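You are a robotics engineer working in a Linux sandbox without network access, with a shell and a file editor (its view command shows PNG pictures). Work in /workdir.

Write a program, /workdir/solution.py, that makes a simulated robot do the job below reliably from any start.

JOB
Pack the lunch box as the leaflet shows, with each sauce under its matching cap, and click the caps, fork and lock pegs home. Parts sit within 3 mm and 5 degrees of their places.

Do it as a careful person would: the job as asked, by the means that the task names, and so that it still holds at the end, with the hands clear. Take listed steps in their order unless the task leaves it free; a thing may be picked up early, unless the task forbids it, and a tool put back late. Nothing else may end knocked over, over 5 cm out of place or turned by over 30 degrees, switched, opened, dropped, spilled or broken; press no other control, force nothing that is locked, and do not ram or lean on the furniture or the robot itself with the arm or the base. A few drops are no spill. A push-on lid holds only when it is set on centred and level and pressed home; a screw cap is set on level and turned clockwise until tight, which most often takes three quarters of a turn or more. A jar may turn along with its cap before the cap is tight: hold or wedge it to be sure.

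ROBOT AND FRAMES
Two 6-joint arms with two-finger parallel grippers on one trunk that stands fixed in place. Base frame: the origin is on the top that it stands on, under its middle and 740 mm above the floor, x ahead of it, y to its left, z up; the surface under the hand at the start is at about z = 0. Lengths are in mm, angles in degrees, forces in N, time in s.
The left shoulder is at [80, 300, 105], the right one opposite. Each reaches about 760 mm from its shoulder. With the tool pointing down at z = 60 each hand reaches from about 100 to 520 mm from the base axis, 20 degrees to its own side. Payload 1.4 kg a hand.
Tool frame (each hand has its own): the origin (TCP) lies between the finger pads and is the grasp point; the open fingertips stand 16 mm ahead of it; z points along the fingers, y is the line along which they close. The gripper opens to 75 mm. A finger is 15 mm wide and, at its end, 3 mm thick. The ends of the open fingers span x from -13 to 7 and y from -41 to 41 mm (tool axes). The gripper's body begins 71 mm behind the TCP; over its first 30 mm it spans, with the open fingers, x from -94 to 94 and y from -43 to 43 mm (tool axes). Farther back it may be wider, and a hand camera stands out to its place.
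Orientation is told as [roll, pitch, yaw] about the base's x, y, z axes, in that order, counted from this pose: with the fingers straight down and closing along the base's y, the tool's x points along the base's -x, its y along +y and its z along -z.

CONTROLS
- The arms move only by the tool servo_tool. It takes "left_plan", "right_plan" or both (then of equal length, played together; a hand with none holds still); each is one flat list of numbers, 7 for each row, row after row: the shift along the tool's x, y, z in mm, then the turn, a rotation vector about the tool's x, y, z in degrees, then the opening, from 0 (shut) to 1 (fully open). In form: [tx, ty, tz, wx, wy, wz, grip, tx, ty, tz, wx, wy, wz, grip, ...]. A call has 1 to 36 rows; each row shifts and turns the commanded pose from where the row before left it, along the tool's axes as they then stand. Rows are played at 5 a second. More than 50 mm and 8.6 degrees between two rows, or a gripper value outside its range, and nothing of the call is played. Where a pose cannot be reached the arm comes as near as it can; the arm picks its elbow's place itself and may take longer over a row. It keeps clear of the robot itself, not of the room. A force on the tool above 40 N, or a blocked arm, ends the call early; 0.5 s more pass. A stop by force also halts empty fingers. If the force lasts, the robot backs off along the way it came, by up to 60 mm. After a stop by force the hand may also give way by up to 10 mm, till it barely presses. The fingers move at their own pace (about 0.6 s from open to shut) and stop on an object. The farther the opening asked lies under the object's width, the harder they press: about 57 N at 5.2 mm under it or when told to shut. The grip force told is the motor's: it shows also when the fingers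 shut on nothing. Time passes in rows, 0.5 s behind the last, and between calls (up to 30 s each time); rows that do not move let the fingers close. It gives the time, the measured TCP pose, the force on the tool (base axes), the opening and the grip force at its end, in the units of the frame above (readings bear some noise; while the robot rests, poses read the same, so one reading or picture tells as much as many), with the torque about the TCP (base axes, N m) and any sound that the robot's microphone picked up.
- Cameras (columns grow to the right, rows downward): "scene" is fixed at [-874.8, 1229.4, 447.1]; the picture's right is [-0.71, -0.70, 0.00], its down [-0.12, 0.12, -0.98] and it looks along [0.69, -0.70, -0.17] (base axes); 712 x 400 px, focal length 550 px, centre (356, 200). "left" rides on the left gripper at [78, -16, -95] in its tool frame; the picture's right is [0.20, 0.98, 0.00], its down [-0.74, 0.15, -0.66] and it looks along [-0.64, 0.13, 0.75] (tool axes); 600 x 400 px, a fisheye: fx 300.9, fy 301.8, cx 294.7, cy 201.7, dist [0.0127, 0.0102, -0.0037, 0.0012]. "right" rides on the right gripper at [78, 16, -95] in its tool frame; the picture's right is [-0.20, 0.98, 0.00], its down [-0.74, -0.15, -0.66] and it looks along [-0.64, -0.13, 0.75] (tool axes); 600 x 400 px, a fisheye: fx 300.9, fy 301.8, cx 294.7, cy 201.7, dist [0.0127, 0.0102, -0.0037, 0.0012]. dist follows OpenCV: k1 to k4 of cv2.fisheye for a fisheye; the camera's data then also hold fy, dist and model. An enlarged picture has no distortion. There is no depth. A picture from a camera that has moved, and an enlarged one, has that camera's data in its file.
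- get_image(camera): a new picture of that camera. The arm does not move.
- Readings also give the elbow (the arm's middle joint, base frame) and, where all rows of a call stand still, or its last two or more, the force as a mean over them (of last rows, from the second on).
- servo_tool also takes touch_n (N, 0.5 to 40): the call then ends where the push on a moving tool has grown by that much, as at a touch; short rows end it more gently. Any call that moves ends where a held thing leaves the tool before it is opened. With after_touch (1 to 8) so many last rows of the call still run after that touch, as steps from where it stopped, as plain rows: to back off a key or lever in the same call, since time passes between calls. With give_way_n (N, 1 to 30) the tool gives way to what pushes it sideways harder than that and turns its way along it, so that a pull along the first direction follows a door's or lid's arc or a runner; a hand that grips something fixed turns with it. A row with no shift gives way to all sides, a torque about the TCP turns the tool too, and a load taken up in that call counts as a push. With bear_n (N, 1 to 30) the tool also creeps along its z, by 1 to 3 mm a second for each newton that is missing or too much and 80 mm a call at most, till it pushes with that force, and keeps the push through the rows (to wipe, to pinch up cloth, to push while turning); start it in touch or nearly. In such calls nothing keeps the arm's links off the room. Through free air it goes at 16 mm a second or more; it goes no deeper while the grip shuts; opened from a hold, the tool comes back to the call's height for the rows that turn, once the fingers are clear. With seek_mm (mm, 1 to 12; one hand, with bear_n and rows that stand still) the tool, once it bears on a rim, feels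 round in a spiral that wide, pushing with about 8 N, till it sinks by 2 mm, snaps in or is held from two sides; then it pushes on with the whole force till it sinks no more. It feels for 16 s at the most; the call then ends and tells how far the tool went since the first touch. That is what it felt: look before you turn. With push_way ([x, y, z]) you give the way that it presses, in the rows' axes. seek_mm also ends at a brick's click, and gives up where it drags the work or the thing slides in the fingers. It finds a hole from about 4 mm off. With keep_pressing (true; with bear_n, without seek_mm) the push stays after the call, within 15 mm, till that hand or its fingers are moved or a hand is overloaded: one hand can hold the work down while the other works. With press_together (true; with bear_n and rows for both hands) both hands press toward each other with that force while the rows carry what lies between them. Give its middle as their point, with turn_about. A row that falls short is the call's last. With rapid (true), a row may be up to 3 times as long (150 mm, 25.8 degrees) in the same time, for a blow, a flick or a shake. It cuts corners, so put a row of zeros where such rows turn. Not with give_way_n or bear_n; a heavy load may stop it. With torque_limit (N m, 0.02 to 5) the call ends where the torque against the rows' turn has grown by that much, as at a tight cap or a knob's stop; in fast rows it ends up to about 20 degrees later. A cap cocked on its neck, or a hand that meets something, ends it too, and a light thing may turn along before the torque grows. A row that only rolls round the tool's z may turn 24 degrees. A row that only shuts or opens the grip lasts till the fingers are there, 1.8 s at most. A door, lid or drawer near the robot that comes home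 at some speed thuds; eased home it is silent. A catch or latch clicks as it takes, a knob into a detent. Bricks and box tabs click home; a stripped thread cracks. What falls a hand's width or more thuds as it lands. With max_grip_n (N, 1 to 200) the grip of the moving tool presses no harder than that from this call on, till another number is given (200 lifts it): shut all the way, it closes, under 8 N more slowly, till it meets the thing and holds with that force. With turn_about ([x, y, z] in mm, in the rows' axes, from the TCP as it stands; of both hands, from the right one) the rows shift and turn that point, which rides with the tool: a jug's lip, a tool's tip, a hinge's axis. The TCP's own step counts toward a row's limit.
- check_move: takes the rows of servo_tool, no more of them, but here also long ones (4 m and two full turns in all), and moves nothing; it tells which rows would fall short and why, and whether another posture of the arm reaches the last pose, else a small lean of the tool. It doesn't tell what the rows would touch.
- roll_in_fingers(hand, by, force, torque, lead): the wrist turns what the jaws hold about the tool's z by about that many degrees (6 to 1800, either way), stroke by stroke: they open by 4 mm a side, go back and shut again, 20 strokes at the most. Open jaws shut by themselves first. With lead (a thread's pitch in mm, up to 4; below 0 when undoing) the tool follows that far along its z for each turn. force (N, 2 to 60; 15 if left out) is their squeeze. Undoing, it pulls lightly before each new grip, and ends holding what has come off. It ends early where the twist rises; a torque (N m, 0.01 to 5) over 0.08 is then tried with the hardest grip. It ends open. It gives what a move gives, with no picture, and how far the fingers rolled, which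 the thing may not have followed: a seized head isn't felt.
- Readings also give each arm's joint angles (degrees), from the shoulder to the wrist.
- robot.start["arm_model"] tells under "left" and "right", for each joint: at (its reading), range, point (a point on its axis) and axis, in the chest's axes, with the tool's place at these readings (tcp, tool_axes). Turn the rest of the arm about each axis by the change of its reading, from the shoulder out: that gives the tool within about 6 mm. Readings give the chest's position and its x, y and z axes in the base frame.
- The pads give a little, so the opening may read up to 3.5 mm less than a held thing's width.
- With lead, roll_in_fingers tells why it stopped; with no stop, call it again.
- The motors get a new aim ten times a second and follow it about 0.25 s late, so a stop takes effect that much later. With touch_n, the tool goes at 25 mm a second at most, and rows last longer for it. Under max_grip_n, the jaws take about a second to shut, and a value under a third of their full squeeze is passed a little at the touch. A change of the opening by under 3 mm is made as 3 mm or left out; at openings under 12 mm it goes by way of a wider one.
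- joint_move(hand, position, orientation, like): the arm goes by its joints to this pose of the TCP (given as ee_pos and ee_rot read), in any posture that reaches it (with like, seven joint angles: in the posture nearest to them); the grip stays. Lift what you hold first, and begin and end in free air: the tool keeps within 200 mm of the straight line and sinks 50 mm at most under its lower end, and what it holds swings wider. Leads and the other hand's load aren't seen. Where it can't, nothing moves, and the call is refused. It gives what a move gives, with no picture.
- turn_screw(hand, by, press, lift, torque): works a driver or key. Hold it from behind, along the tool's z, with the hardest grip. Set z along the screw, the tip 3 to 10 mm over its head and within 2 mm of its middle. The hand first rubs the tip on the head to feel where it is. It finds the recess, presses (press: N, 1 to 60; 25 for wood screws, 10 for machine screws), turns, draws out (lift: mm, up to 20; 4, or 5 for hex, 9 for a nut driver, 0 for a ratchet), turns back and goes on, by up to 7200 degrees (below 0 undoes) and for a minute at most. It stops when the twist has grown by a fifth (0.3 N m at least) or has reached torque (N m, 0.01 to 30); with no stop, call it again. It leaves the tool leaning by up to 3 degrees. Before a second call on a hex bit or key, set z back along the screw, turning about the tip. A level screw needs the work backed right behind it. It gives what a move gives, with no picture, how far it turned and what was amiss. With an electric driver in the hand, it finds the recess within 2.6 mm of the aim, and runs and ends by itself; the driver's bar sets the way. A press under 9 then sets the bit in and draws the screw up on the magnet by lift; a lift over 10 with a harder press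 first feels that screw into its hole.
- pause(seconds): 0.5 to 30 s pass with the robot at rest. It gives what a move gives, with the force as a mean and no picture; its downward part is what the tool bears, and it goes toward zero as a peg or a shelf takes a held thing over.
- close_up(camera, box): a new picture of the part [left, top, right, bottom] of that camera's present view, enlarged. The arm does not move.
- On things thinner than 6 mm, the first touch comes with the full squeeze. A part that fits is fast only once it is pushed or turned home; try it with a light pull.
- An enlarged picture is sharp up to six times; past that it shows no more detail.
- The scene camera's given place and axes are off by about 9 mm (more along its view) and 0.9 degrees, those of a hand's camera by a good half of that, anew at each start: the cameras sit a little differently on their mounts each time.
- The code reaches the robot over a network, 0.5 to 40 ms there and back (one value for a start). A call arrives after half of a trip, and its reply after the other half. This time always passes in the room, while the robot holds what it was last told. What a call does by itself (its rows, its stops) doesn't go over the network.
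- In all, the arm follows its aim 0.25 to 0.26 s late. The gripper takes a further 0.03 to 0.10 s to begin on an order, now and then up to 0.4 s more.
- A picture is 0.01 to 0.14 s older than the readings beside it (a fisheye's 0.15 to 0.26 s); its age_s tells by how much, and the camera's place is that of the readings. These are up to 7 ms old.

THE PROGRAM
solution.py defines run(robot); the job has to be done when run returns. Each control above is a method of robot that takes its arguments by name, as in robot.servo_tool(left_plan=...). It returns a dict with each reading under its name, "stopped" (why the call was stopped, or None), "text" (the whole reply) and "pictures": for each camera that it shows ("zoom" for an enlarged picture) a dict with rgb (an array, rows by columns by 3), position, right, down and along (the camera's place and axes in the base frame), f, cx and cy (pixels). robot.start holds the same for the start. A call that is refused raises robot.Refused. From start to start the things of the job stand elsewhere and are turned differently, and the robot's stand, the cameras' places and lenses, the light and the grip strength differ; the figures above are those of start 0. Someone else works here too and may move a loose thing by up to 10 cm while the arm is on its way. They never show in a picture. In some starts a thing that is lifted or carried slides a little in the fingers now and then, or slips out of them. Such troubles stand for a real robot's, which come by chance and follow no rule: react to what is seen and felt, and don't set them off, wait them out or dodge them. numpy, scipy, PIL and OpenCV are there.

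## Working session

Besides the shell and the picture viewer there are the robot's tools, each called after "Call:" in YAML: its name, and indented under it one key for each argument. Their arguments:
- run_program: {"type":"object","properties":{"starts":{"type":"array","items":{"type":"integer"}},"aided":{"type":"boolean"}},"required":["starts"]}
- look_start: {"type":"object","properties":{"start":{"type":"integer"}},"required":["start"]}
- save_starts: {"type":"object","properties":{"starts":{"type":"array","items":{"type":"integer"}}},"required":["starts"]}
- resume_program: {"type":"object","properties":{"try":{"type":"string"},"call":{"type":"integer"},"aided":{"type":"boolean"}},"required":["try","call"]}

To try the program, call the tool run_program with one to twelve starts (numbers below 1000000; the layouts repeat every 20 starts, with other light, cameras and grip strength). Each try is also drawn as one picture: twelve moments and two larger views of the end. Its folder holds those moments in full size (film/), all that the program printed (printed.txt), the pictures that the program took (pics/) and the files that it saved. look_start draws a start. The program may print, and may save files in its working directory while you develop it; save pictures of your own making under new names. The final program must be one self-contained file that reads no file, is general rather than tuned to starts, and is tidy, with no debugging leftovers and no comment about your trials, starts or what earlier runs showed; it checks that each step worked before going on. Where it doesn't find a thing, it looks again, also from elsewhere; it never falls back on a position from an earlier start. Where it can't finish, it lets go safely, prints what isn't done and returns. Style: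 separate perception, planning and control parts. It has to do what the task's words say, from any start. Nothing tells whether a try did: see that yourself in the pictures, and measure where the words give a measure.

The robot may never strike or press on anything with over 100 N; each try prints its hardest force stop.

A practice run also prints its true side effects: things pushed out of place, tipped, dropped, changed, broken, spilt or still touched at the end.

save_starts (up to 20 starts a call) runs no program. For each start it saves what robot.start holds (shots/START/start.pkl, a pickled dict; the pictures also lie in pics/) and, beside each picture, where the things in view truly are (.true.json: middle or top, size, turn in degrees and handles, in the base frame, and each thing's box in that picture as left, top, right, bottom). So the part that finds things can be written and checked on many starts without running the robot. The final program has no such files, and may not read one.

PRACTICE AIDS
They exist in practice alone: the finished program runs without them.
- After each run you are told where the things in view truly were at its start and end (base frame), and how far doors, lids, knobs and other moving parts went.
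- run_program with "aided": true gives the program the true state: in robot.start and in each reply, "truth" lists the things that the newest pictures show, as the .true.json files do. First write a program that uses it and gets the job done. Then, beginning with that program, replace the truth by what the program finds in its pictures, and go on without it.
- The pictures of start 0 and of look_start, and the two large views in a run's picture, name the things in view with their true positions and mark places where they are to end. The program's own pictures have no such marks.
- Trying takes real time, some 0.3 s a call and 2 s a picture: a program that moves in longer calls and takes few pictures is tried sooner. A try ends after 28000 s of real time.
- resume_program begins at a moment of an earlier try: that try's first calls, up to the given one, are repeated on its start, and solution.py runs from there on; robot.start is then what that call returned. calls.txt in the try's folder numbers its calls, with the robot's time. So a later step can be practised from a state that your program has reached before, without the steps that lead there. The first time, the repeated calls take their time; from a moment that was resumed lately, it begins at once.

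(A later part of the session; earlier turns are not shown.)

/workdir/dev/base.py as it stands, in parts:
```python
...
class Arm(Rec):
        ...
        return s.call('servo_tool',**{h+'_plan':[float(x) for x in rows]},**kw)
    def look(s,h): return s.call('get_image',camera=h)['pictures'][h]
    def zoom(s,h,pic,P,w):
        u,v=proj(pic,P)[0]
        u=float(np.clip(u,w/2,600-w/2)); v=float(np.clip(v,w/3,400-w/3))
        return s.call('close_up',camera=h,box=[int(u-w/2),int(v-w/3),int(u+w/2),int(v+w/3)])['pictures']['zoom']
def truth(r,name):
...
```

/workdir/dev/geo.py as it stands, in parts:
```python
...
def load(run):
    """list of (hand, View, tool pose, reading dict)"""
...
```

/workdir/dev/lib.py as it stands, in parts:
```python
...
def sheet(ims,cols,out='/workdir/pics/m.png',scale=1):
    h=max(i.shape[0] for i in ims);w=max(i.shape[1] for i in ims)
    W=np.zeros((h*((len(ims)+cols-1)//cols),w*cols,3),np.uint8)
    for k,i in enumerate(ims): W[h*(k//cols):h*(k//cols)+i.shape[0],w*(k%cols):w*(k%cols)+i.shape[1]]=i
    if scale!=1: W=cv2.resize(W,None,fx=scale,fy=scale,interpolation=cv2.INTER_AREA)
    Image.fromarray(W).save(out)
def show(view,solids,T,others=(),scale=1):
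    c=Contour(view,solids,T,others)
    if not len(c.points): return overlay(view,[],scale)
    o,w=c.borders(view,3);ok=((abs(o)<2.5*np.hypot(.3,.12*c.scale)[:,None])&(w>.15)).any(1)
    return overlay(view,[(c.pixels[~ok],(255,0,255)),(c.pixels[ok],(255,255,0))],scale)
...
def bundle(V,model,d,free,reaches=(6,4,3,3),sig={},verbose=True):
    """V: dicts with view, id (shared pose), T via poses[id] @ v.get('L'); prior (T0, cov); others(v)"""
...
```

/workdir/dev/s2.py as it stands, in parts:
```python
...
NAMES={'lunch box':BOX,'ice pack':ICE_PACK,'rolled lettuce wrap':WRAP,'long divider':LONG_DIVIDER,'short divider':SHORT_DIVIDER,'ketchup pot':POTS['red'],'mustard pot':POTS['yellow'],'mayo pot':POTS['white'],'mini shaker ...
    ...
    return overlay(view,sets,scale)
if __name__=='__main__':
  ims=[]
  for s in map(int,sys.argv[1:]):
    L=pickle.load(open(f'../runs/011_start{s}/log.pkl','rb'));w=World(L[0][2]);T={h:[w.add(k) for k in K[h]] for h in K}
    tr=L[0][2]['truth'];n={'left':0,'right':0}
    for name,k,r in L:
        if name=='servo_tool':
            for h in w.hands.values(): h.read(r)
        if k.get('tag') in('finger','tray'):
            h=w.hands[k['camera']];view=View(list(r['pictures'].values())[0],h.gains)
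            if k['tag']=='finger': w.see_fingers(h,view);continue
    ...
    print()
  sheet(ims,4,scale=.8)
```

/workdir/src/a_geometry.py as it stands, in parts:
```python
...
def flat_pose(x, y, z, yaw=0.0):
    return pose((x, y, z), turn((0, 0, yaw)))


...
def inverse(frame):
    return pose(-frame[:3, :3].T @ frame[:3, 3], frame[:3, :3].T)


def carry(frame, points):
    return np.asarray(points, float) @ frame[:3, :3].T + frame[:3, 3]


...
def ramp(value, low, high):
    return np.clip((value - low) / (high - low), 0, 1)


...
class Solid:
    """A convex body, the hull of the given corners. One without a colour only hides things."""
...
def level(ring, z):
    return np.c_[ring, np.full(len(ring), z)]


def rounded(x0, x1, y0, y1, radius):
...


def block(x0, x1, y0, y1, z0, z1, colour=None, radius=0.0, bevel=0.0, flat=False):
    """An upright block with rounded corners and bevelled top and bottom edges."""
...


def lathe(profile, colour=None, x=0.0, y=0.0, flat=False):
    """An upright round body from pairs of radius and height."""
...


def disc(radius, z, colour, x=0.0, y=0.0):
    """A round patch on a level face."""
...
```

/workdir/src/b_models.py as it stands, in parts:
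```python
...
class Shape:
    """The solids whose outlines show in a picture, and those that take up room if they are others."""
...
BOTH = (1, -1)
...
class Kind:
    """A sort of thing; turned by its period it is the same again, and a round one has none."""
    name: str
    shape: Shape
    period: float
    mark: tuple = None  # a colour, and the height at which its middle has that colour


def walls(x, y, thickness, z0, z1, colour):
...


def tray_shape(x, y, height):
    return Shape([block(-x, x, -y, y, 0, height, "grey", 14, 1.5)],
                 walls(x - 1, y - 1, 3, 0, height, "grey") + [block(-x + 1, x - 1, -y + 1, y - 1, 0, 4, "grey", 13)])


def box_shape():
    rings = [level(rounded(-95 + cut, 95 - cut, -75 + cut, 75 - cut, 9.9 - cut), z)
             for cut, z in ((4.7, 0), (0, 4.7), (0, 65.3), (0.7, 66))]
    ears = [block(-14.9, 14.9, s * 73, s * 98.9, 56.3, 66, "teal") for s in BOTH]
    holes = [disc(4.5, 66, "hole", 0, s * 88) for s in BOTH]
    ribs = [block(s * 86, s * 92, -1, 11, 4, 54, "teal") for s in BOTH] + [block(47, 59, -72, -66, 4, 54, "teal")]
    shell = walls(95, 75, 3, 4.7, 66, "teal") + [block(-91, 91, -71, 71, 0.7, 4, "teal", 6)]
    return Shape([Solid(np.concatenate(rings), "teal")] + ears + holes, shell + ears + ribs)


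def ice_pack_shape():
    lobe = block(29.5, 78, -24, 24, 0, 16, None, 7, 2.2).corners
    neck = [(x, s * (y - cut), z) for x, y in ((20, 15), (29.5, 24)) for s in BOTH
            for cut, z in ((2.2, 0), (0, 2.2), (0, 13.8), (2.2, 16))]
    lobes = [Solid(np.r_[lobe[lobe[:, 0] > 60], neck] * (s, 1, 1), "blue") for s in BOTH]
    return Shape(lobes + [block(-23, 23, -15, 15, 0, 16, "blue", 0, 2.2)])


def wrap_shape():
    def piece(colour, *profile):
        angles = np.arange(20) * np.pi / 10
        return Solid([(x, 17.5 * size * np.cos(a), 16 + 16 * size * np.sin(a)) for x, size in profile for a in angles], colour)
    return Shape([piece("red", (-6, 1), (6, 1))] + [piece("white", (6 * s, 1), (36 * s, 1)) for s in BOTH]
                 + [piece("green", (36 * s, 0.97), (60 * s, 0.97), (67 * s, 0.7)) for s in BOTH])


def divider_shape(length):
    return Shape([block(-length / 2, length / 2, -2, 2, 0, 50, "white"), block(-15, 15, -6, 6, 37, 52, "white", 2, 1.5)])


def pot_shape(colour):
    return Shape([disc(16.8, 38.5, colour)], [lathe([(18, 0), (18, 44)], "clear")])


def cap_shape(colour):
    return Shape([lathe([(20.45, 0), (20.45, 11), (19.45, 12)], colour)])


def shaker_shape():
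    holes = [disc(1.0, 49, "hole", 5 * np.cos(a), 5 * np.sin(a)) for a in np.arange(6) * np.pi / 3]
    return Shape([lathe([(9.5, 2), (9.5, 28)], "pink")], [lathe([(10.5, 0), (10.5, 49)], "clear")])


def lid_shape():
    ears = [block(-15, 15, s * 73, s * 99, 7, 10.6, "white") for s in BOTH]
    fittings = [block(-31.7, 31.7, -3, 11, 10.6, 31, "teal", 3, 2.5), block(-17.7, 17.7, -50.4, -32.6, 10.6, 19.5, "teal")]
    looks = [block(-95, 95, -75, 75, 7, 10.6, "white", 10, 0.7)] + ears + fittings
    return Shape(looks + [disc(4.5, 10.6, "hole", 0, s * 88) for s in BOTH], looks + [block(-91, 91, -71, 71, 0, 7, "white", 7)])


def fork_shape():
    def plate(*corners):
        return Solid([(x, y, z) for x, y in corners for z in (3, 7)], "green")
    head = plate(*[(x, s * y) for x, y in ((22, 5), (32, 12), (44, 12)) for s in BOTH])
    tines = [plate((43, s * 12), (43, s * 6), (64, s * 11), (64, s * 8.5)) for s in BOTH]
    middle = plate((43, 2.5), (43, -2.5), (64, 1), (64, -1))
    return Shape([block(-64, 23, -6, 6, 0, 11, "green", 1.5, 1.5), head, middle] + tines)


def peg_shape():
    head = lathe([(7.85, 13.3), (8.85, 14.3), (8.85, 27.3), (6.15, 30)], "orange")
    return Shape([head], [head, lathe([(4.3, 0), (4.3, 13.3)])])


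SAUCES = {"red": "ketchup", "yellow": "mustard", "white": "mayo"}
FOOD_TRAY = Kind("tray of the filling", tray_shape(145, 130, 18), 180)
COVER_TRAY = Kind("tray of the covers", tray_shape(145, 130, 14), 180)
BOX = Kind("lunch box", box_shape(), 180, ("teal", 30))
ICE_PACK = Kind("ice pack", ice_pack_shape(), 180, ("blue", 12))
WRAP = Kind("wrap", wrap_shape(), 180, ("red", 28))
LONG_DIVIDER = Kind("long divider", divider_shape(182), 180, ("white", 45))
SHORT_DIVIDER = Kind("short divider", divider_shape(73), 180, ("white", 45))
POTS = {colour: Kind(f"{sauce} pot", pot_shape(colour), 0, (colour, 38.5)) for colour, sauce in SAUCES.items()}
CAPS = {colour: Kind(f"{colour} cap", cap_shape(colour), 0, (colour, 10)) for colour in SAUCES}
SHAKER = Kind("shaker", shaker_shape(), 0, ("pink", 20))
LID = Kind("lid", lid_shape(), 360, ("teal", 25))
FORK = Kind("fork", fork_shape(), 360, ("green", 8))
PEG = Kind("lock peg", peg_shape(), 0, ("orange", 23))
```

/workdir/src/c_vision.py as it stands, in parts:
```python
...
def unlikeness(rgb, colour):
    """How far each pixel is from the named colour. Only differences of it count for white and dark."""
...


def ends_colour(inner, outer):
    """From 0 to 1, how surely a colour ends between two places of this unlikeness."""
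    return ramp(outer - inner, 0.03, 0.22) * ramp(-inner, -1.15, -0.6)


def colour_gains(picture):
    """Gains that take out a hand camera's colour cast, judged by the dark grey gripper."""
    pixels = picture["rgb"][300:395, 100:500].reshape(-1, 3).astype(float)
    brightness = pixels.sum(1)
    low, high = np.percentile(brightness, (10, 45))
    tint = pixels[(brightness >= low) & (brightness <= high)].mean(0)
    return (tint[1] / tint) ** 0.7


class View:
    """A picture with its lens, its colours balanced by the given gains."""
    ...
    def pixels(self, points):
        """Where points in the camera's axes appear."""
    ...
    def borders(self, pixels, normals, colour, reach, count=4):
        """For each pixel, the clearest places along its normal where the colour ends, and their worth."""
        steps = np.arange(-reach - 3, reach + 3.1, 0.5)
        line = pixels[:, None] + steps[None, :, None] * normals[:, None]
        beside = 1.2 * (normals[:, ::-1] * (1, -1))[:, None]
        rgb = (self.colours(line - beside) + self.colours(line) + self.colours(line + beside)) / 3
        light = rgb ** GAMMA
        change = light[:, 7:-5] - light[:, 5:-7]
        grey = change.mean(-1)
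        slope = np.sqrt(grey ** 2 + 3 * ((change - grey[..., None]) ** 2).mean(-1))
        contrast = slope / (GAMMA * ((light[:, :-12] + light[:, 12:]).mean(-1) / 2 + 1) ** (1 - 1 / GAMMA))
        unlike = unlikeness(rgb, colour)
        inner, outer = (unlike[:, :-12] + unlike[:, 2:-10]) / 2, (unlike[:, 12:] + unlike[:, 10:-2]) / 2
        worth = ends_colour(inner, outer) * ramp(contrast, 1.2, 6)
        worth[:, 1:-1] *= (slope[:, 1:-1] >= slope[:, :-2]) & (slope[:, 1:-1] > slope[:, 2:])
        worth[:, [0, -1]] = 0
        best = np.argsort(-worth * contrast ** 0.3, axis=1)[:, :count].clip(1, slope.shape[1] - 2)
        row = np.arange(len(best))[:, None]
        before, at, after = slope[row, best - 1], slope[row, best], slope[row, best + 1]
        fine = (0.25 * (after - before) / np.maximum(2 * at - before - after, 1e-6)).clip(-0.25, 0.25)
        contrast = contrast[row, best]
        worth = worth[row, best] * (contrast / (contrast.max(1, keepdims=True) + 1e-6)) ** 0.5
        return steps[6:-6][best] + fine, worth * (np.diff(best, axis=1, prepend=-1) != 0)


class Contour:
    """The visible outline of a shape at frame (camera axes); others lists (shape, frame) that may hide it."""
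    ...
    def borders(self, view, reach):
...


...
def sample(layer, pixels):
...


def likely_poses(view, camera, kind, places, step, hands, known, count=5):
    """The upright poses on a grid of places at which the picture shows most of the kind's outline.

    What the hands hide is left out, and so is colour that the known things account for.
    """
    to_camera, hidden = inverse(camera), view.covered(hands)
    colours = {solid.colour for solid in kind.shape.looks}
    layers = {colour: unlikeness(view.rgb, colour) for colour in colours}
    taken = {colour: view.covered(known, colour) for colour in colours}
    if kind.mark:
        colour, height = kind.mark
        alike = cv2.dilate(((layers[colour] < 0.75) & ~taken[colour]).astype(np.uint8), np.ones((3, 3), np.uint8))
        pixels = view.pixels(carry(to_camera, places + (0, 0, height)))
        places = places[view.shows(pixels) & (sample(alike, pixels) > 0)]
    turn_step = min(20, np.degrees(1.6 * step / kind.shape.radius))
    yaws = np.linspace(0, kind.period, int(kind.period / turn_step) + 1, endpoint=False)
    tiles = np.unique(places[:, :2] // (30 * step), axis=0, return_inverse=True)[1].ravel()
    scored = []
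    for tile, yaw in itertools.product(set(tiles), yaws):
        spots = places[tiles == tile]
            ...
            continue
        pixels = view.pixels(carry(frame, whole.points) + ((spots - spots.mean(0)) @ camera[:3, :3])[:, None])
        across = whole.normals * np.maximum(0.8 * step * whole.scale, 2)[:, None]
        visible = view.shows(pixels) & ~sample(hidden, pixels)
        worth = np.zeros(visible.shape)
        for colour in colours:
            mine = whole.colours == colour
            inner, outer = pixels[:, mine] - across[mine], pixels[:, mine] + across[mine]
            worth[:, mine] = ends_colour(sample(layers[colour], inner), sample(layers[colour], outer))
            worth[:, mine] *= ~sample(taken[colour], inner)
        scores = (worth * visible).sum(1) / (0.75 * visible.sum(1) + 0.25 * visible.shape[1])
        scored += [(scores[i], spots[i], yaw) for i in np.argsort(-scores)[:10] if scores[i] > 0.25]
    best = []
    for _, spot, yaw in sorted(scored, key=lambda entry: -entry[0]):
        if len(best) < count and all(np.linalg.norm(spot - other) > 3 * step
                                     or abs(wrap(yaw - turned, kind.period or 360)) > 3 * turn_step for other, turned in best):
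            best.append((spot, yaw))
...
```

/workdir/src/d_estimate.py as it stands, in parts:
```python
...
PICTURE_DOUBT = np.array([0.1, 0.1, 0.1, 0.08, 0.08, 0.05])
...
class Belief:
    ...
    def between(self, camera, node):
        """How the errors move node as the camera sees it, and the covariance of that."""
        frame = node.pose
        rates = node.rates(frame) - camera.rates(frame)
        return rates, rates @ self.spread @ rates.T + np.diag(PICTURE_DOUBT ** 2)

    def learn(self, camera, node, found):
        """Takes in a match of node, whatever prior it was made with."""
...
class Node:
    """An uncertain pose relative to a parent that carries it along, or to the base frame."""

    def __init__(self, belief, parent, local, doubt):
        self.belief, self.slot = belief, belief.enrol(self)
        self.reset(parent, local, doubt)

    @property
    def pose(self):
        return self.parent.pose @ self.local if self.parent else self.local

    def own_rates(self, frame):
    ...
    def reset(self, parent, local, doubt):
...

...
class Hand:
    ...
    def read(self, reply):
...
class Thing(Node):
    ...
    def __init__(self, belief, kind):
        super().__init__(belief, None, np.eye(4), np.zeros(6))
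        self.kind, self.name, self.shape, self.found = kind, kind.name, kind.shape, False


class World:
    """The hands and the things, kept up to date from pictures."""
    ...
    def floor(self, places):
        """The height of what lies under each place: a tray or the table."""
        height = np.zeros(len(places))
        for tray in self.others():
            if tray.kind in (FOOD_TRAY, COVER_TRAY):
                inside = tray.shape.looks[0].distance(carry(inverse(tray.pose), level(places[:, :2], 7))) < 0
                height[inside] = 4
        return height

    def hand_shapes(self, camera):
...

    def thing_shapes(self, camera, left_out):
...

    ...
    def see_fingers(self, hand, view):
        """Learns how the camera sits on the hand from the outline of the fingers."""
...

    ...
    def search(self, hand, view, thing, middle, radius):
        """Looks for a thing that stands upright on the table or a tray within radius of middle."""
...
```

View /workdir/pics/m.png

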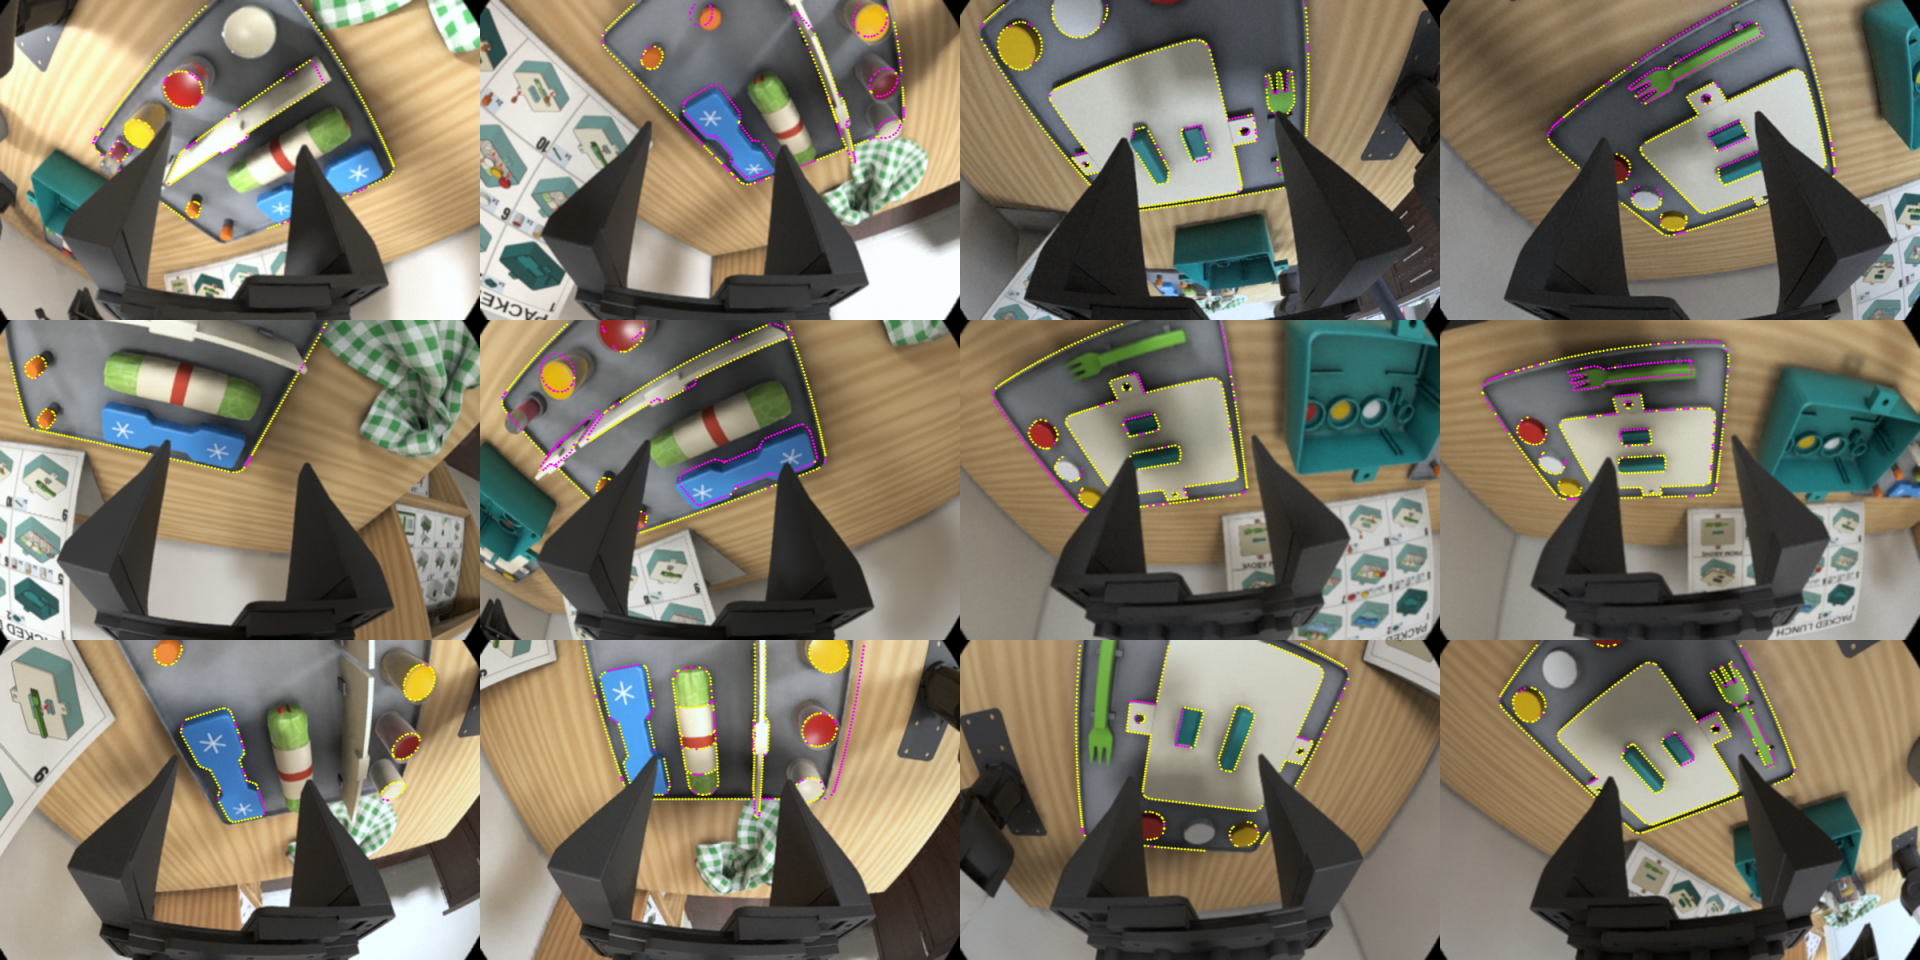

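```bash
cd /workdir/dev && cat > s3.py <<'E'
from s2 import *
import re,inspect
SRC=open('../src/b_models.py').read()
def param_model(fn,args,lits):
    src=re.search(r'^def %s\(.*?(?=^\S)'%fn,SRC,re.S|re.M).group(0)+f'\nRESULT={fn}({args})'
    for l in lits:
        src,n=re.subn(r'(?<![\w.\'])'+re.escape(l)+r'(?![\w.\'])',f"D['{l}']",src);assert n,l
    code=compile(src,fn,'exec')
    def model(d,v=None):
        g=dict(globals());g['D']=d;exec(code,g);return g['RESULT']
    return model,{l:float(l) for l in lits}
def collect(s,learn):
    L=pickle.load(open(f'../runs/011_start{s}/log.pkl','rb'));w=World(L[0][2]);tr=L[0][2]['truth']
    for x in tr:
        t=w.add(NAMES[x['name']]);t.found=True;tilt=12/t.shape.radius
        t.reset(None,flat_pose(*x['centre'][:2],x['foot_top_z'][0],x['yaw']),(.4,.4,.15,tilt/2,tilt/2,.35*bool(t.kind.period)))
    by={t.kind:t for t in w.things};box=by[BOX]
    ice=by[ICE_PACK].pose;lid=by[LID].pose
    for k,T in((FOOD_TRAY,ice@flat_pose(52,-92,-4)),(COVER_TRAY,lid@flat_pose(37,-20,-4))):
        t=w.add(k);t.reset(None,T,(4,4,.1,.05,.05,.5));t.found=True
    def views(L,want):
        for name,k,r in L:
            if name=='servo_tool':
                for h in w.hands.values(): h.read(r)
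            if name in('get_image','close_up') and want(k) and k['camera']!='scene':
                h=w.hands[k['camera']];yield h,View(list(r['pictures'].values())[0],h.gains),k
    for h,view,k in views(L,lambda k:k.get('tag') in('finger','box')):
        if k['tag']=='finger': w.see_fingers(h,view)
        else: w.see(h,view,box)
    logs=[[e for e in L if e[1].get('tag') in(None,'tray')]];del L
    if s==4: logs+=[pickle.load(open(f'../runs/{r}_start4/log.pkl','rb')) for r in('006','007')]
    out=[]
    for rep in range(2):
      for L in logs:
        for h,view,k in views(L,lambda k:True):
            near=[t for t in sorted(w.things,key=lambda t:-t.shape.radius) if np.linalg.norm(t.pose[:3,3]-h.camera.pose[:3,3])<380]
            if rep==0 or 1:
              for t in near:
                if learn(t.kind): w.see(h,view,t)
            if rep:
              for t in near:
                T=inverse(h.camera.pose)@t.pose;oth=w.hand_shapes(h.camera)+w.thing_shapes(h.camera,t)
                if len(Contour(view,t.shape,T,oth).points)>15:
                    out.append(dict(view=view,T=T,kind=t.kind,others=oth,prior=(T,w.belief.between(h.camera,t)[1]),s=s,zoom=view.bend is None))
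    return out
def crop(v,shape,size=320):
    im=show(v['view'],shape,v['T'],v['others'],1);p=v['view'].pixels(carry(v['T'],shape.corners));lo,hi=p.min(0),p.max(0);c=(lo+hi)/2;r=max(hi-lo)*.6
    sc=size/(2*r);c2=Contour(v['view'],shape,v['T'],v['others'],spacing=max(1.5,5/sc))
    M=np.array([[sc,0,size/2-sc*c[0]],[0,sc,size/2-sc*c[1]]]);im=cv2.warpAffine(v['view'].rgb.clip(0,255).astype(np.uint8),M,(size,size),flags=cv2.INTER_CUBIC)
    if len(c2.points):
        o,wt=c2.borders(v['view'],3);ok=((abs(o)<2.5*np.hypot(.3,.12*c2.scale)[:,None])&(wt>.15)).any(1)
        for q,g in zip(c2.pixels@M[:,:2].T+M[:,2],ok): cv2.circle(im,tuple((q*16).astype(int).tolist()),14,(0,255,255) if g else (255,0,255),-1,cv2.LINE_AA,4)
    return im
def refit(V,kinds,fn,args,lits,reaches=(6,4,3),sig=2):
    model,d=param_model(fn,args,lits.split());U=[dict(v) for v in V if v['kind'] in kinds]
    print(fn,args,len(U),end=' ');d=bundle(U,model,d,list(d),reaches=reaches,sig={k:sig for k in d});return U,model(d)
if __name__=='__main__':
    V=sum([collect(s,lambda k:k not in(FOOD_TRAY,COVER_TRAY,WRAP,SHAKER,FORK)) for s in(4,13,16)],[])
    ims=[]
    for job in [([FOOD_TRAY],'tray_shape','145,130,18','145 130 18 14 1.5',(12,8,4,3)),([COVER_TRAY],'tray_shape','145,130,14.1','145 130 14.1 14 1.5',(12,8,4,3)),
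      ([ICE_PACK],'ice_pack_shape','','29.5 78 24 7 2.2 20 15 13.8'),([WRAP],'wrap_shape','','17.5 6 36 60 67 0.97 0.7'),
      ([LONG_DIVIDER],'divider_shape','182','182 50 15 6 37 52 1.5'),([SHORT_DIVIDER],'divider_shape','73','73 50 15 6 37 52 1.5'),
      ([POTS['red']],'pot_shape','"red"','16.8 38.5'),([POTS['yellow']],'pot_shape','"yellow"','16.8 38.5'),([POTS['white']],'pot_shape','"white"','16.8 38.5'),
      ([CAPS['red']],'cap_shape','"red"','20.45 11 19.45'),([CAPS['white']],'cap_shape','"white"','20.45 11 19.45'),
      ([SHAKER],'shaker_shape','','9.5 28'),([LID],'lid_shape','','10.6 7 99 15 31.7 3 11 17.7 50.4 32.6 19.5 4.5 2.5'),
      ([FORK],'fork_shape','','3 7 22 5 32 12 44 43 11 8.5 2.5 23 1.5'),([PEG],'peg_shape','','7.85 8.85 13.3 14.3 27.3 6.15')]:
        U,shape=refit(V,*job)
        U.sort(key=lambda v:-v['zoom']*1000-len(Contour(v['view'],shape,v['T'],v['others']).points))
        if job[1] in('wrap_shape','shaker_shape','lid_shape','fork_shape') : ims+=[crop(v,shape,480) for v in U[:4]]
    sheet(ims,4)
E
time python3 s3.py
```

```text
tray_shape 145,130,18 48 n 5625 med 0.201 p90 0.91 145=144.55(0.35) 130=129.89(0.32) 18=13.48(0.73) 14=11.71(0.24) 1.5=2.47(0.55)
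tray_shape 145,130,14.1 34 n 5113 med 0.188 p90 0.84 145=146.10(0.33) 130=131.01(0.31) 14.1=10.83(0.57) 14=11.33(0.30) 1.5=0.37(0.46)
ice_pack_shape  35 n 3289 med 0.194 p90 0.63 29.5=29.73(0.14) 78=77.63(0.05) 24=23.41(0.05) 7=6.41(0.19) 2.2=1.51(0.08) 20=19.90(0.13) 15=14.38(0.06) 13.8=14.44(0.14)
wrap_shape  36 n 4661 med 0.354 p90 1.16 17.5=18.56(0.02) 6=6.04(0.03) 36=36.04(0.03) 60=59.83(0.20) 67=67.72(0.06) 0.97=0.97(0.00) 0.7=0.78(0.01)
divider_shape 182 38 n 4121 med 0.128 p90 0.58 182=182.61(0.12) 50=50.83(0.08) 15=15.04(0.07) 6=6.00(0.03) 37=36.34(1.17) 52=51.16(1.15) 1.5=1.96(1.15)
divider_shape 73 32 n 1538 med 0.196 p90 0.93 73=73.25(0.10) 50=51.12(0.10) 15=14.99(0.08) 6=5.97(0.03) 37=35.40(1.08) 52=51.29(1.03) 1.5=1.74(1.04)
pot_shape "red" 26 n 786 med 0.26 p90 1.16 16.8=16.72(0.03) 38.5=38.50(0.07)
pot_shape "yellow" 30 n 912 med 0.169 p90 0.64 16.8=16.86(0.02) 38.5=38.49(0.07)
pot_shape "white" 19 n 470 med 0.233 p90 1.53 16.8=16.90(0.04) 38.5=38.52(0.10)
cap_shape "red" 21 n 653 med 0.162 p90 0.55 20.45=20.36(0.05) 11=10.96(0.22) 19.45=19.55(0.14)
cap_shape "white" 20 n 434 med 0.148 p90 0.62 20.45=20.39(0.07) 11=11.03(0.18) 19.45=19.46(0.19)
shaker_shape  28 n 398 med 0.598 p90 1.98 9.5=10.36(0.05) 28=28.56(1.79)
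lid_shape  36 n 8618 med 0.124 p90 0.49 10.6=10.78(0.04) 7=9.22(0.10) 99=98.92(0.04) 15=14.72(0.03) 31.7=31.67(0.05) 3=3.42(0.05) 11=11.12(0.05) 17.7=18.02(0.04) 50.4=51.69(0.04) 32.6=32.51(0.05) 19.5=19.21(0.13) 4.5=5.02(0.03) 2.5=2.54(0.09)
fork_shape  30 n 2723 med 0.149 p90 0.64 3=3.38(0.19) 7=3.57(0.15) 22=21.50(0.48) 5=6.28(0.27) 32=32.25(0.22) 12=11.88(0.05) 44=44.02(0.17) 43=42.82(0.61) 11=10.19(0.07) 8.5=8.03(0.08) 2.5=2.99(0.10) 23=21.29(0.32) 1.5=1.80(0.07)
peg_shape  34 n 744 med 0.234 p90 0.71 7.85=7.89(1.41) 8.85=8.82(0.04) 13.3=13.48(1.25) 14.3=14.39(0.15) 27.3=27.08(0.13) 6.15=6.43(0.21)
real	1m4.432s
user	1m34.360s
sys	0m0.766s
```

View /workdir/pics/m.png

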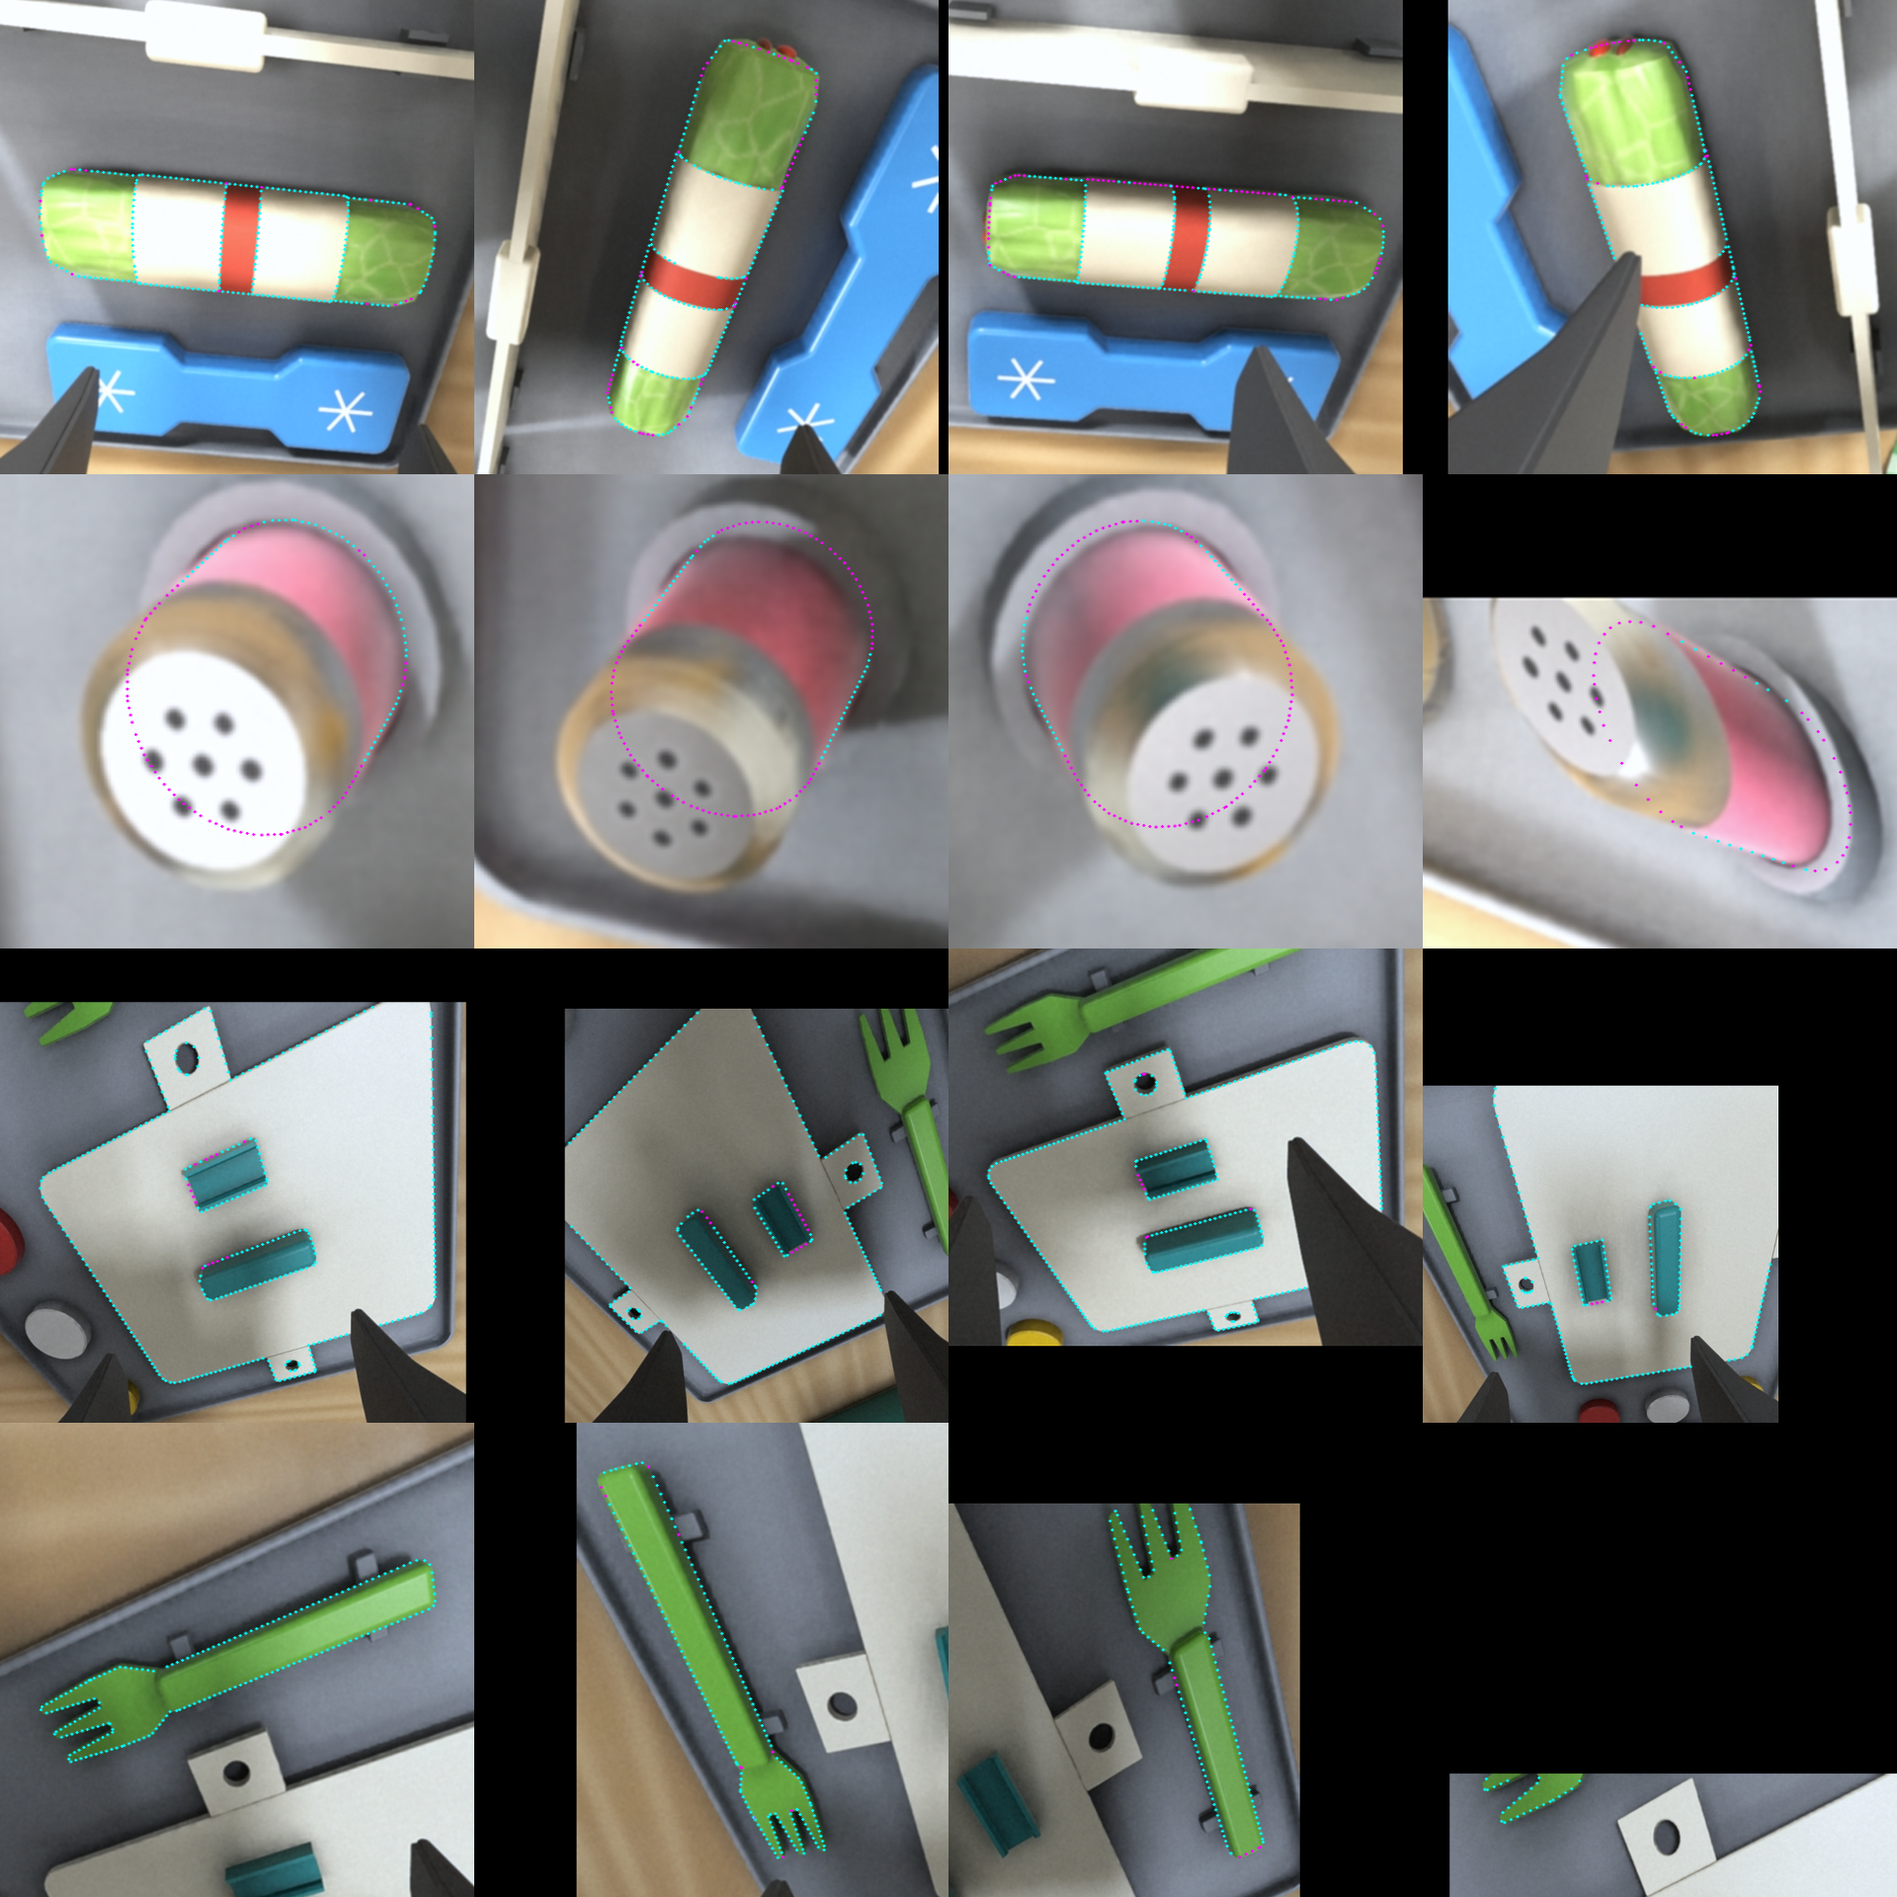

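```bash
cd /workdir && python3 - <<'E'
p='/workdir/src/b_models.py';s=open(p).read()
a=s.index('def tray_shape');b=s.index('def box_shape')
s=s[:a]+'''def tray_shape():
    rings = [level(rounded(-145 + cut, 145 - cut, -130 + cut, 130 - cut, 12 - cut), z) for cut, z in ((2, 0), (0, 11), (1, 13))]
    return Shape([Solid(np.concatenate(rings), "grey")],
                 walls(144, 129, 3, 1, 13, "grey") + [block(-142, 142, -127, 127, 1, 4, "grey", 10)])


'''+s[b:]
a=s.index('def ice_pack_shape');b=s.index('def wrap_shape')
s=s[:a]+'''def ice_pack_shape():
    lobe = block(29.7, 77.7, -23.5, 23.5, 0, 16, None, 6.4, 1.5).corners
    neck = [(x, s * (y - cut), z) for x, y in ((19.9, 14.5), (29.7, 23.5)) for s in BOTH
            for cut, z in ((1.5, 0), (0, 1.5), (0, 14.5), (1.5, 16))]
    lobes = [Solid(np.r_[lobe[lobe[:, 0] > 60], neck] * (s, 1, 1), "blue") for s in BOTH]
    return Shape(lobes + [block(-23, 23, -14.5, 14.5, 0, 16, "blue", 0, 1.5)])


'''+s[b:]
s=s.replace("17.5 * size","18.5 * size").replace("(67 * s, 0.7)","(67.7 * s, 0.78)")
s=s.replace("-2, 2, 0, 50, \"white\"), block(-15, 15, -6, 6, 37, 52, \"white\", 2, 1.5)","-2, 2, 0, 50.7, \"white\"), block(-15, 15, -6, 6, 36, 51.7, \"white\", 2, 2)")
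a=s.index('def cap_shape');b=s.index('def peg_shape')
s=s[:a]+'''def cap_shape(colour):
    profile = [(20.4, 0), (20.4, 11), (19.5, 12)]
    if colour == "white":  # in the shade its side is as grey as the tray
        return Shape([lathe(profile[1:], colour)], [lathe(profile)])
    return Shape([lathe(profile, colour)])


def shaker_shape():
    body, top = lathe([(10.2, 3), (10.2, 35.5)], "pink"), lathe([(10.5, 35), (10.5, 45), (8, 49)], "metal")
    return Shape([body, top, disc(7.9, 49, "white")], [body, top, lathe([(10.1, 0), (10.1, 2.9)], "clear")])


def lid_shape():
    ears = [block(-14.8, 14.8, s * 73, s * 98.9, 9.2, 10.8, "white") for s in BOTH]
    fittings = [block(-31.7, 31.7, -3.3, 11.1, 10.8, 31, "teal", 3, 2.5), block(-18, 18, -51.6, -32.5, 10.8, 19.2, "teal")]
    looks = [block(-95, 95, -75, 75, 9.2, 10.8, "white", 10, 0.6)] + ears + fittings
    return Shape(looks + [disc(5, 10.8, "hole", 0, s * 88) for s in BOTH], looks + [block(-91, 91, -71, 71, 0, 9.2, None, 7)])


def fork_shape():
    def plate(*corners):
        return Solid([(x, y, z) for x, y in corners for z in (2.5, 3.7)], "green")
    head = plate(*[(x, s * y) for x, y in ((21, 6.1), (32.2, 11.9), (44, 11.9)) for s in BOTH])
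    tines = [plate((43, s * 11.9), (43, s * 5.9), (64, s * 10.2), (64, s * 8)) for s in BOTH]
    middle = plate((43, 3), (43, -3), (64, 1), (64, -1))
    return Shape([block(-64, 22, -6, 6, 0, 11, "green", 1.8, 1.8), head, middle] + tines)


'''+s[b:]
s=s.replace("(8.85, 27.3), (6.15, 30)","(8.85, 27.1), (6.4, 30)")
a=s.index('FOOD_TRAY =');b=s.index('BOX = Kind')
s=s[:a]+'TRAY = Kind("tray", tray_shape(), 180, vagueness=8)\n'+s[b:]
s=s.replace('''that colour
''','''that colour
    vagueness: float = 1.0  # how loosely its outline follows the model
''',1)
s=s.replace('("red", 28))','("red", 28), 4)').replace('("pink", 20))','("pink", 20), 2)')
open(p,'w').write(s)

p='/workdir/src/c_vision.py';s=open(p).read()
a=s.index('def ends_colour');b=s.index('def colour_gains')
s=s[:a]+'''def ends_colour(colour, inner, outer):
    """From 0 to 1, how surely the colour ends between two pixels. Metal mirrors any colour."""
    if colour == "metal":
        return 0.7 * ramp(np.abs(np.log((inner + 12) / (outer + 12))).max(-1), 0.04, 0.25)
    inner, outer = unlikeness(inner, colour), unlikeness(outer, colour)
    return ramp(outer - inner, 0.03, 0.22) * ramp(-inner, -1.15, -0.6)


'''+s[b:]
s=s.replace('''        unlike = unlikeness(rgb, colour)
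        inner, outer = (unlike[:, :-12] + unlike[:, 2:-10]) / 2, (unlike[:, 12:] + unlike[:, 10:-2]) / 2
        worth = ends_colour(inner, outer)''','''        inner, outer = (rgb[:, :-12] + rgb[:, 2:-10]) / 2, (rgb[:, 12:] + rgb[:, 10:-2]) / 2
        worth = ends_colour(colour, inner, outer)''')
s=s.replace("    layers = {colour: unlikeness(view.rgb, colour) for colour in colours}\n","")
s=s.replace("((layers[colour] < 0.75)","((unlikeness(view.rgb, colour) < 0.75)")
s=s.replace("ends_colour(sample(layers[colour], inner), sample(layers[colour], outer))","ends_colour(colour, sample(view.rgb, inner), sample(view.rgb, outer))")
open(p,'w').write(s)

p='/workdir/src/d_estimate.py';s=open(p).read()
s=s.replace("np.diag(PICTURE_DOUBT ** 2)","np.diag((node.vagueness * PICTURE_DOUBT) ** 2)")
s=s.replace('''or to the base frame."""
''','''or to the base frame."""
    vagueness = 1.0
''')
s=s.replace("self.kind, self.name, self.shape, self.found = kind, kind.name, kind.shape, False","self.kind, self.name, self.shape, self.vagueness = kind, kind.name, kind.shape, kind.vagueness\n        self.found = False")
s=s.replace("tray.kind in (FOOD_TRAY, COVER_TRAY)","tray.kind is TRAY")
open(p,'w').write(s)
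E
cd dev; sed -i 's/FOOD_TRAY/TRAY/g; s/COVER_TRAY/TRAY/g' s2.py s3.py; cat > s4.py <<'E'
from s3 import *
V=sum([collect(s,lambda k:k not in(SHAKER,)) for s in(4,13,16)],[])
ims=[]
for job in [([TRAY],'tray_shape','','145 130 12 11 13 2'),([SHAKER],'shaker_shape','','10.2 3 10.5 35 45 8 7.9'),([CAPS['white']],'cap_shape','"white"','20.4 11 19.5'),([FORK],'fork_shape','','2.5 3.7 22 6 1.8 64 11'),([WRAP],'wrap_shape','','18.5 16 6 36 60 67.7 0.97 0.78')]:
    U,shape=refit(V,*job)
    U.sort(key=lambda v:-v['zoom']*1000-len(Contour(v['view'],shape,v['T'],v['others']).points))
    if job[1] in('shaker_shape','cap_shape') : ims+=[crop(v,shape,300) for v in U[:4]+U[-12::3]]
sheet(ims,8,scale=.8)
E
python3 s4.py & python3 - <<'E'
import os,re
s=open('s2.py').read().replace("sheet(ims,4,scale=.8)","sheet(ims,4,'/workdir/pics/m2.png',scale=.8)");open('s2.py','w').write(s)
E
OMP_NUM_THREADS=1 python3 s2.py 4 13 16; wait
```

```text
tray_shape  82 n 10731 med 0.162 p90 0.75 145=145.08(0.11) 130=130.19(0.11) 12=11.98(0.19) 11=11.03(0.23) 13=12.24(0.18) 2=1.68(0.15)
shaker_shape  28 n 1337 med 0.219 p90 0.97 10.2=10.56(0.04) 3=8.64(0.18) 10.5=10.45(0.04) 35=33.76(0.13) 45=45.94(0.15) 8=7.57(0.20) 7.9=8.04(0.03)
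cap_shape "white" 20 n 589 med 0.148 p90 0.53 20.4=20.47(0.04) 11=10.94(0.10) 19.5=19.53(0.16)
fork_shape  30 n 2698 med 0.142 p90 0.51 2.5=3.51(0.12) 3.7=3.46(0.10) 22=20.73(0.29) 6=5.60(0.05) 1.8=1.08(0.17) 64=63.76(0.07) 11=10.76(0.18)
wrap_shape  36 n 4694 med 0.342 p90 1.11 18.5=18.54(0.03) 16=16.26(0.07) 6=6.01(0.03) 36=35.99(0.04) 60=59.40(0.22) 67.7=67.46(0.07) 0.97=0.97(0.00) 0.78=0.79(0.00)
4 left NEW NEW NEW NEW - NEW NEW - NEW NEW NEW 16.4
4 left 0.88 0.93 0.80 0.91 - 0.93 0.96 NEW 0.38 0.00 0.00 8.0
4 left 0.81 0.92 0.86 0.84 - 0.82 0.00 0.78 0.00 0.86 0.00 6.0
4 left 0.84 0.86 0.79 0.76 - 0.62 1.00 0.95 0.00 0.91 0.11 6.0
4 left 0.85 0.80 0.84 0.80 - 0.89 1.00 0.92 0.00 0.00 0.09 5.9
4 left 0.91 0.89 0.83 0.79 - 0.80 1.00 0.71 0.00 0.00 0.00 5.1
4 right NEW NEW - - NEW NEW 7.7
4 right 0.98 0.98 NEW NEW 1.00 1.00 3.9
4 right 0.96 0.99 0.92 1.00 0.92 1.00 0.2
4 right 0.73 0.94 0.01 0.93 0.93 1.00 0.3
4 right 0.87 0.98 0.87 0.93 0.95 0.91 0.2
4 right 0.88 0.95 0.03 0.82 0.93 1.00 0.2
ice pack [-2. 25.] 3; wrap [-2. 21.] 3; long divider [-2. 17.] 3; ketchup pot [-1. 14.] 0; mustard pot [ 2. 13.] 0; mayo pot [-5. 14.] 0; shaker [ 7. 15.] 0; lock peg [ 7. 21.] 0; lock peg [-22. 169.] 0; lid [ 3. 32.] 1; fork [-1. 28.] 1; red cap [ 4. 32.] 0; yellow cap [ 4. 33.] 0; white cap [ 4. 31.] 0; 
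13 left NEW NEW NEW - - - - - - NEW NEW 10.8
13 left 0.80 0.89 0.87 - - NEW NEW - NEW 0.00 0.00 7.2
13 left 0.89 0.97 0.92 NEW - 0.00 0.00 NEW 0.00 0.94 0.90 5.9
13 left 0.96 0.98 0.93 0.93 NEW 0.82 1.00 0.00 0.53 0.88 1.00 5.1
13 left 0.86 0.95 0.95 0.91 0.80 0.00 0.00 0.00 0.00 1.00 0.90 0.2
13 left 0.93 0.91 0.87 0.96 0.00 0.91 0.00 0.92 0.00 0.90 0.75 0.2
13 right NEW NEW - NEW NEW NEW 5.3
13 right 0.91 0.98 NEW 0.92 0.67 0.95 4.0
13 right 0.90 0.96 0.21 0.93 0.94 1.00 0.2
13 right 0.79 0.97 0.04 0.95 0.92 1.00 0.2
13 right 0.85 0.93 0.08 0.00 0.00 1.00 0.1
13 right 0.91 0.93 0.60 0.00 0.00 0.00 0.1
ice pack [-9. -2.] 0; wrap [-10.  -3.] 1; long divider [-10.  -3.] 1; short divider [-8. -6.] 1; ketchup pot [-10.  -6.] 0; mustard pot [-9. -5.] 0; mayo pot [-10.  -5.] 0; shaker [-8. -6.] 0; lock peg [-8. -4.] 0; lock peg [-8. -4.] 0; lid [14. 14.] 2; fork [12.  7.] 2; red cap [18. 12.] 0; yellow cap [17. 16.] 0; white cap [17. 14.] 0; 
16 left - NEW NEW - - NEW NEW NEW - NEW - 9.6
16 left NEW 0.93 0.82 NEW - 0.00 0.00 0.78 - 0.91 - 7.3
16 left 0.85 0.98 0.84 0.81 - 0.78 1.00 0.00 NEW 0.00 NEW 5.4
16 left 0.91 0.84 0.84 0.89 - 0.91 1.00 0.78 0.00 0.00 0.00 5.1
16 left 0.73 0.92 0.90 0.91 NEW 0.00 0.00 0.78 0.00 0.94 0.80 5.1
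16 left 0.96 0.95 0.86 0.30 0.67 0.96 1.00 0.00 0.15 0.00 0.00 0.2
16 right NEW NEW - NEW NEW NEW 6.1
16 right 0.93 0.98 NEW 0.94 0.83 1.00 3.5
16 right 0.99 0.97 0.85 0.97 0.91 0.95 0.2
16 right 0.98 0.98 0.76 1.00 0.87 1.00 0.2
16 right 0.97 0.97 0.85 0.00 0.88 1.00 0.2
16 right 0.94 0.96 0.74 0.00 0.00 0.00 0.1
ice pack [ 7. -1.] 0; wrap [6. 0.] 0; long divider [ 6. -2.] 0; short divider [ 6. -1.] 0; ketchup pot [ 6. -1.] 0; mustard pot [ 6. -2.] 0; mayo pot [6. 0.] 0; shaker [7. 3.] 0; lock peg [ 8. -3.] 0; lock peg [ 6. -1.] 0; lid [35.  6.] 0; fork [36.  9.] 0; red cap [35.  6.] 0; yellow cap [35.  6.] 0; white cap [35.  6.] 0; 
```

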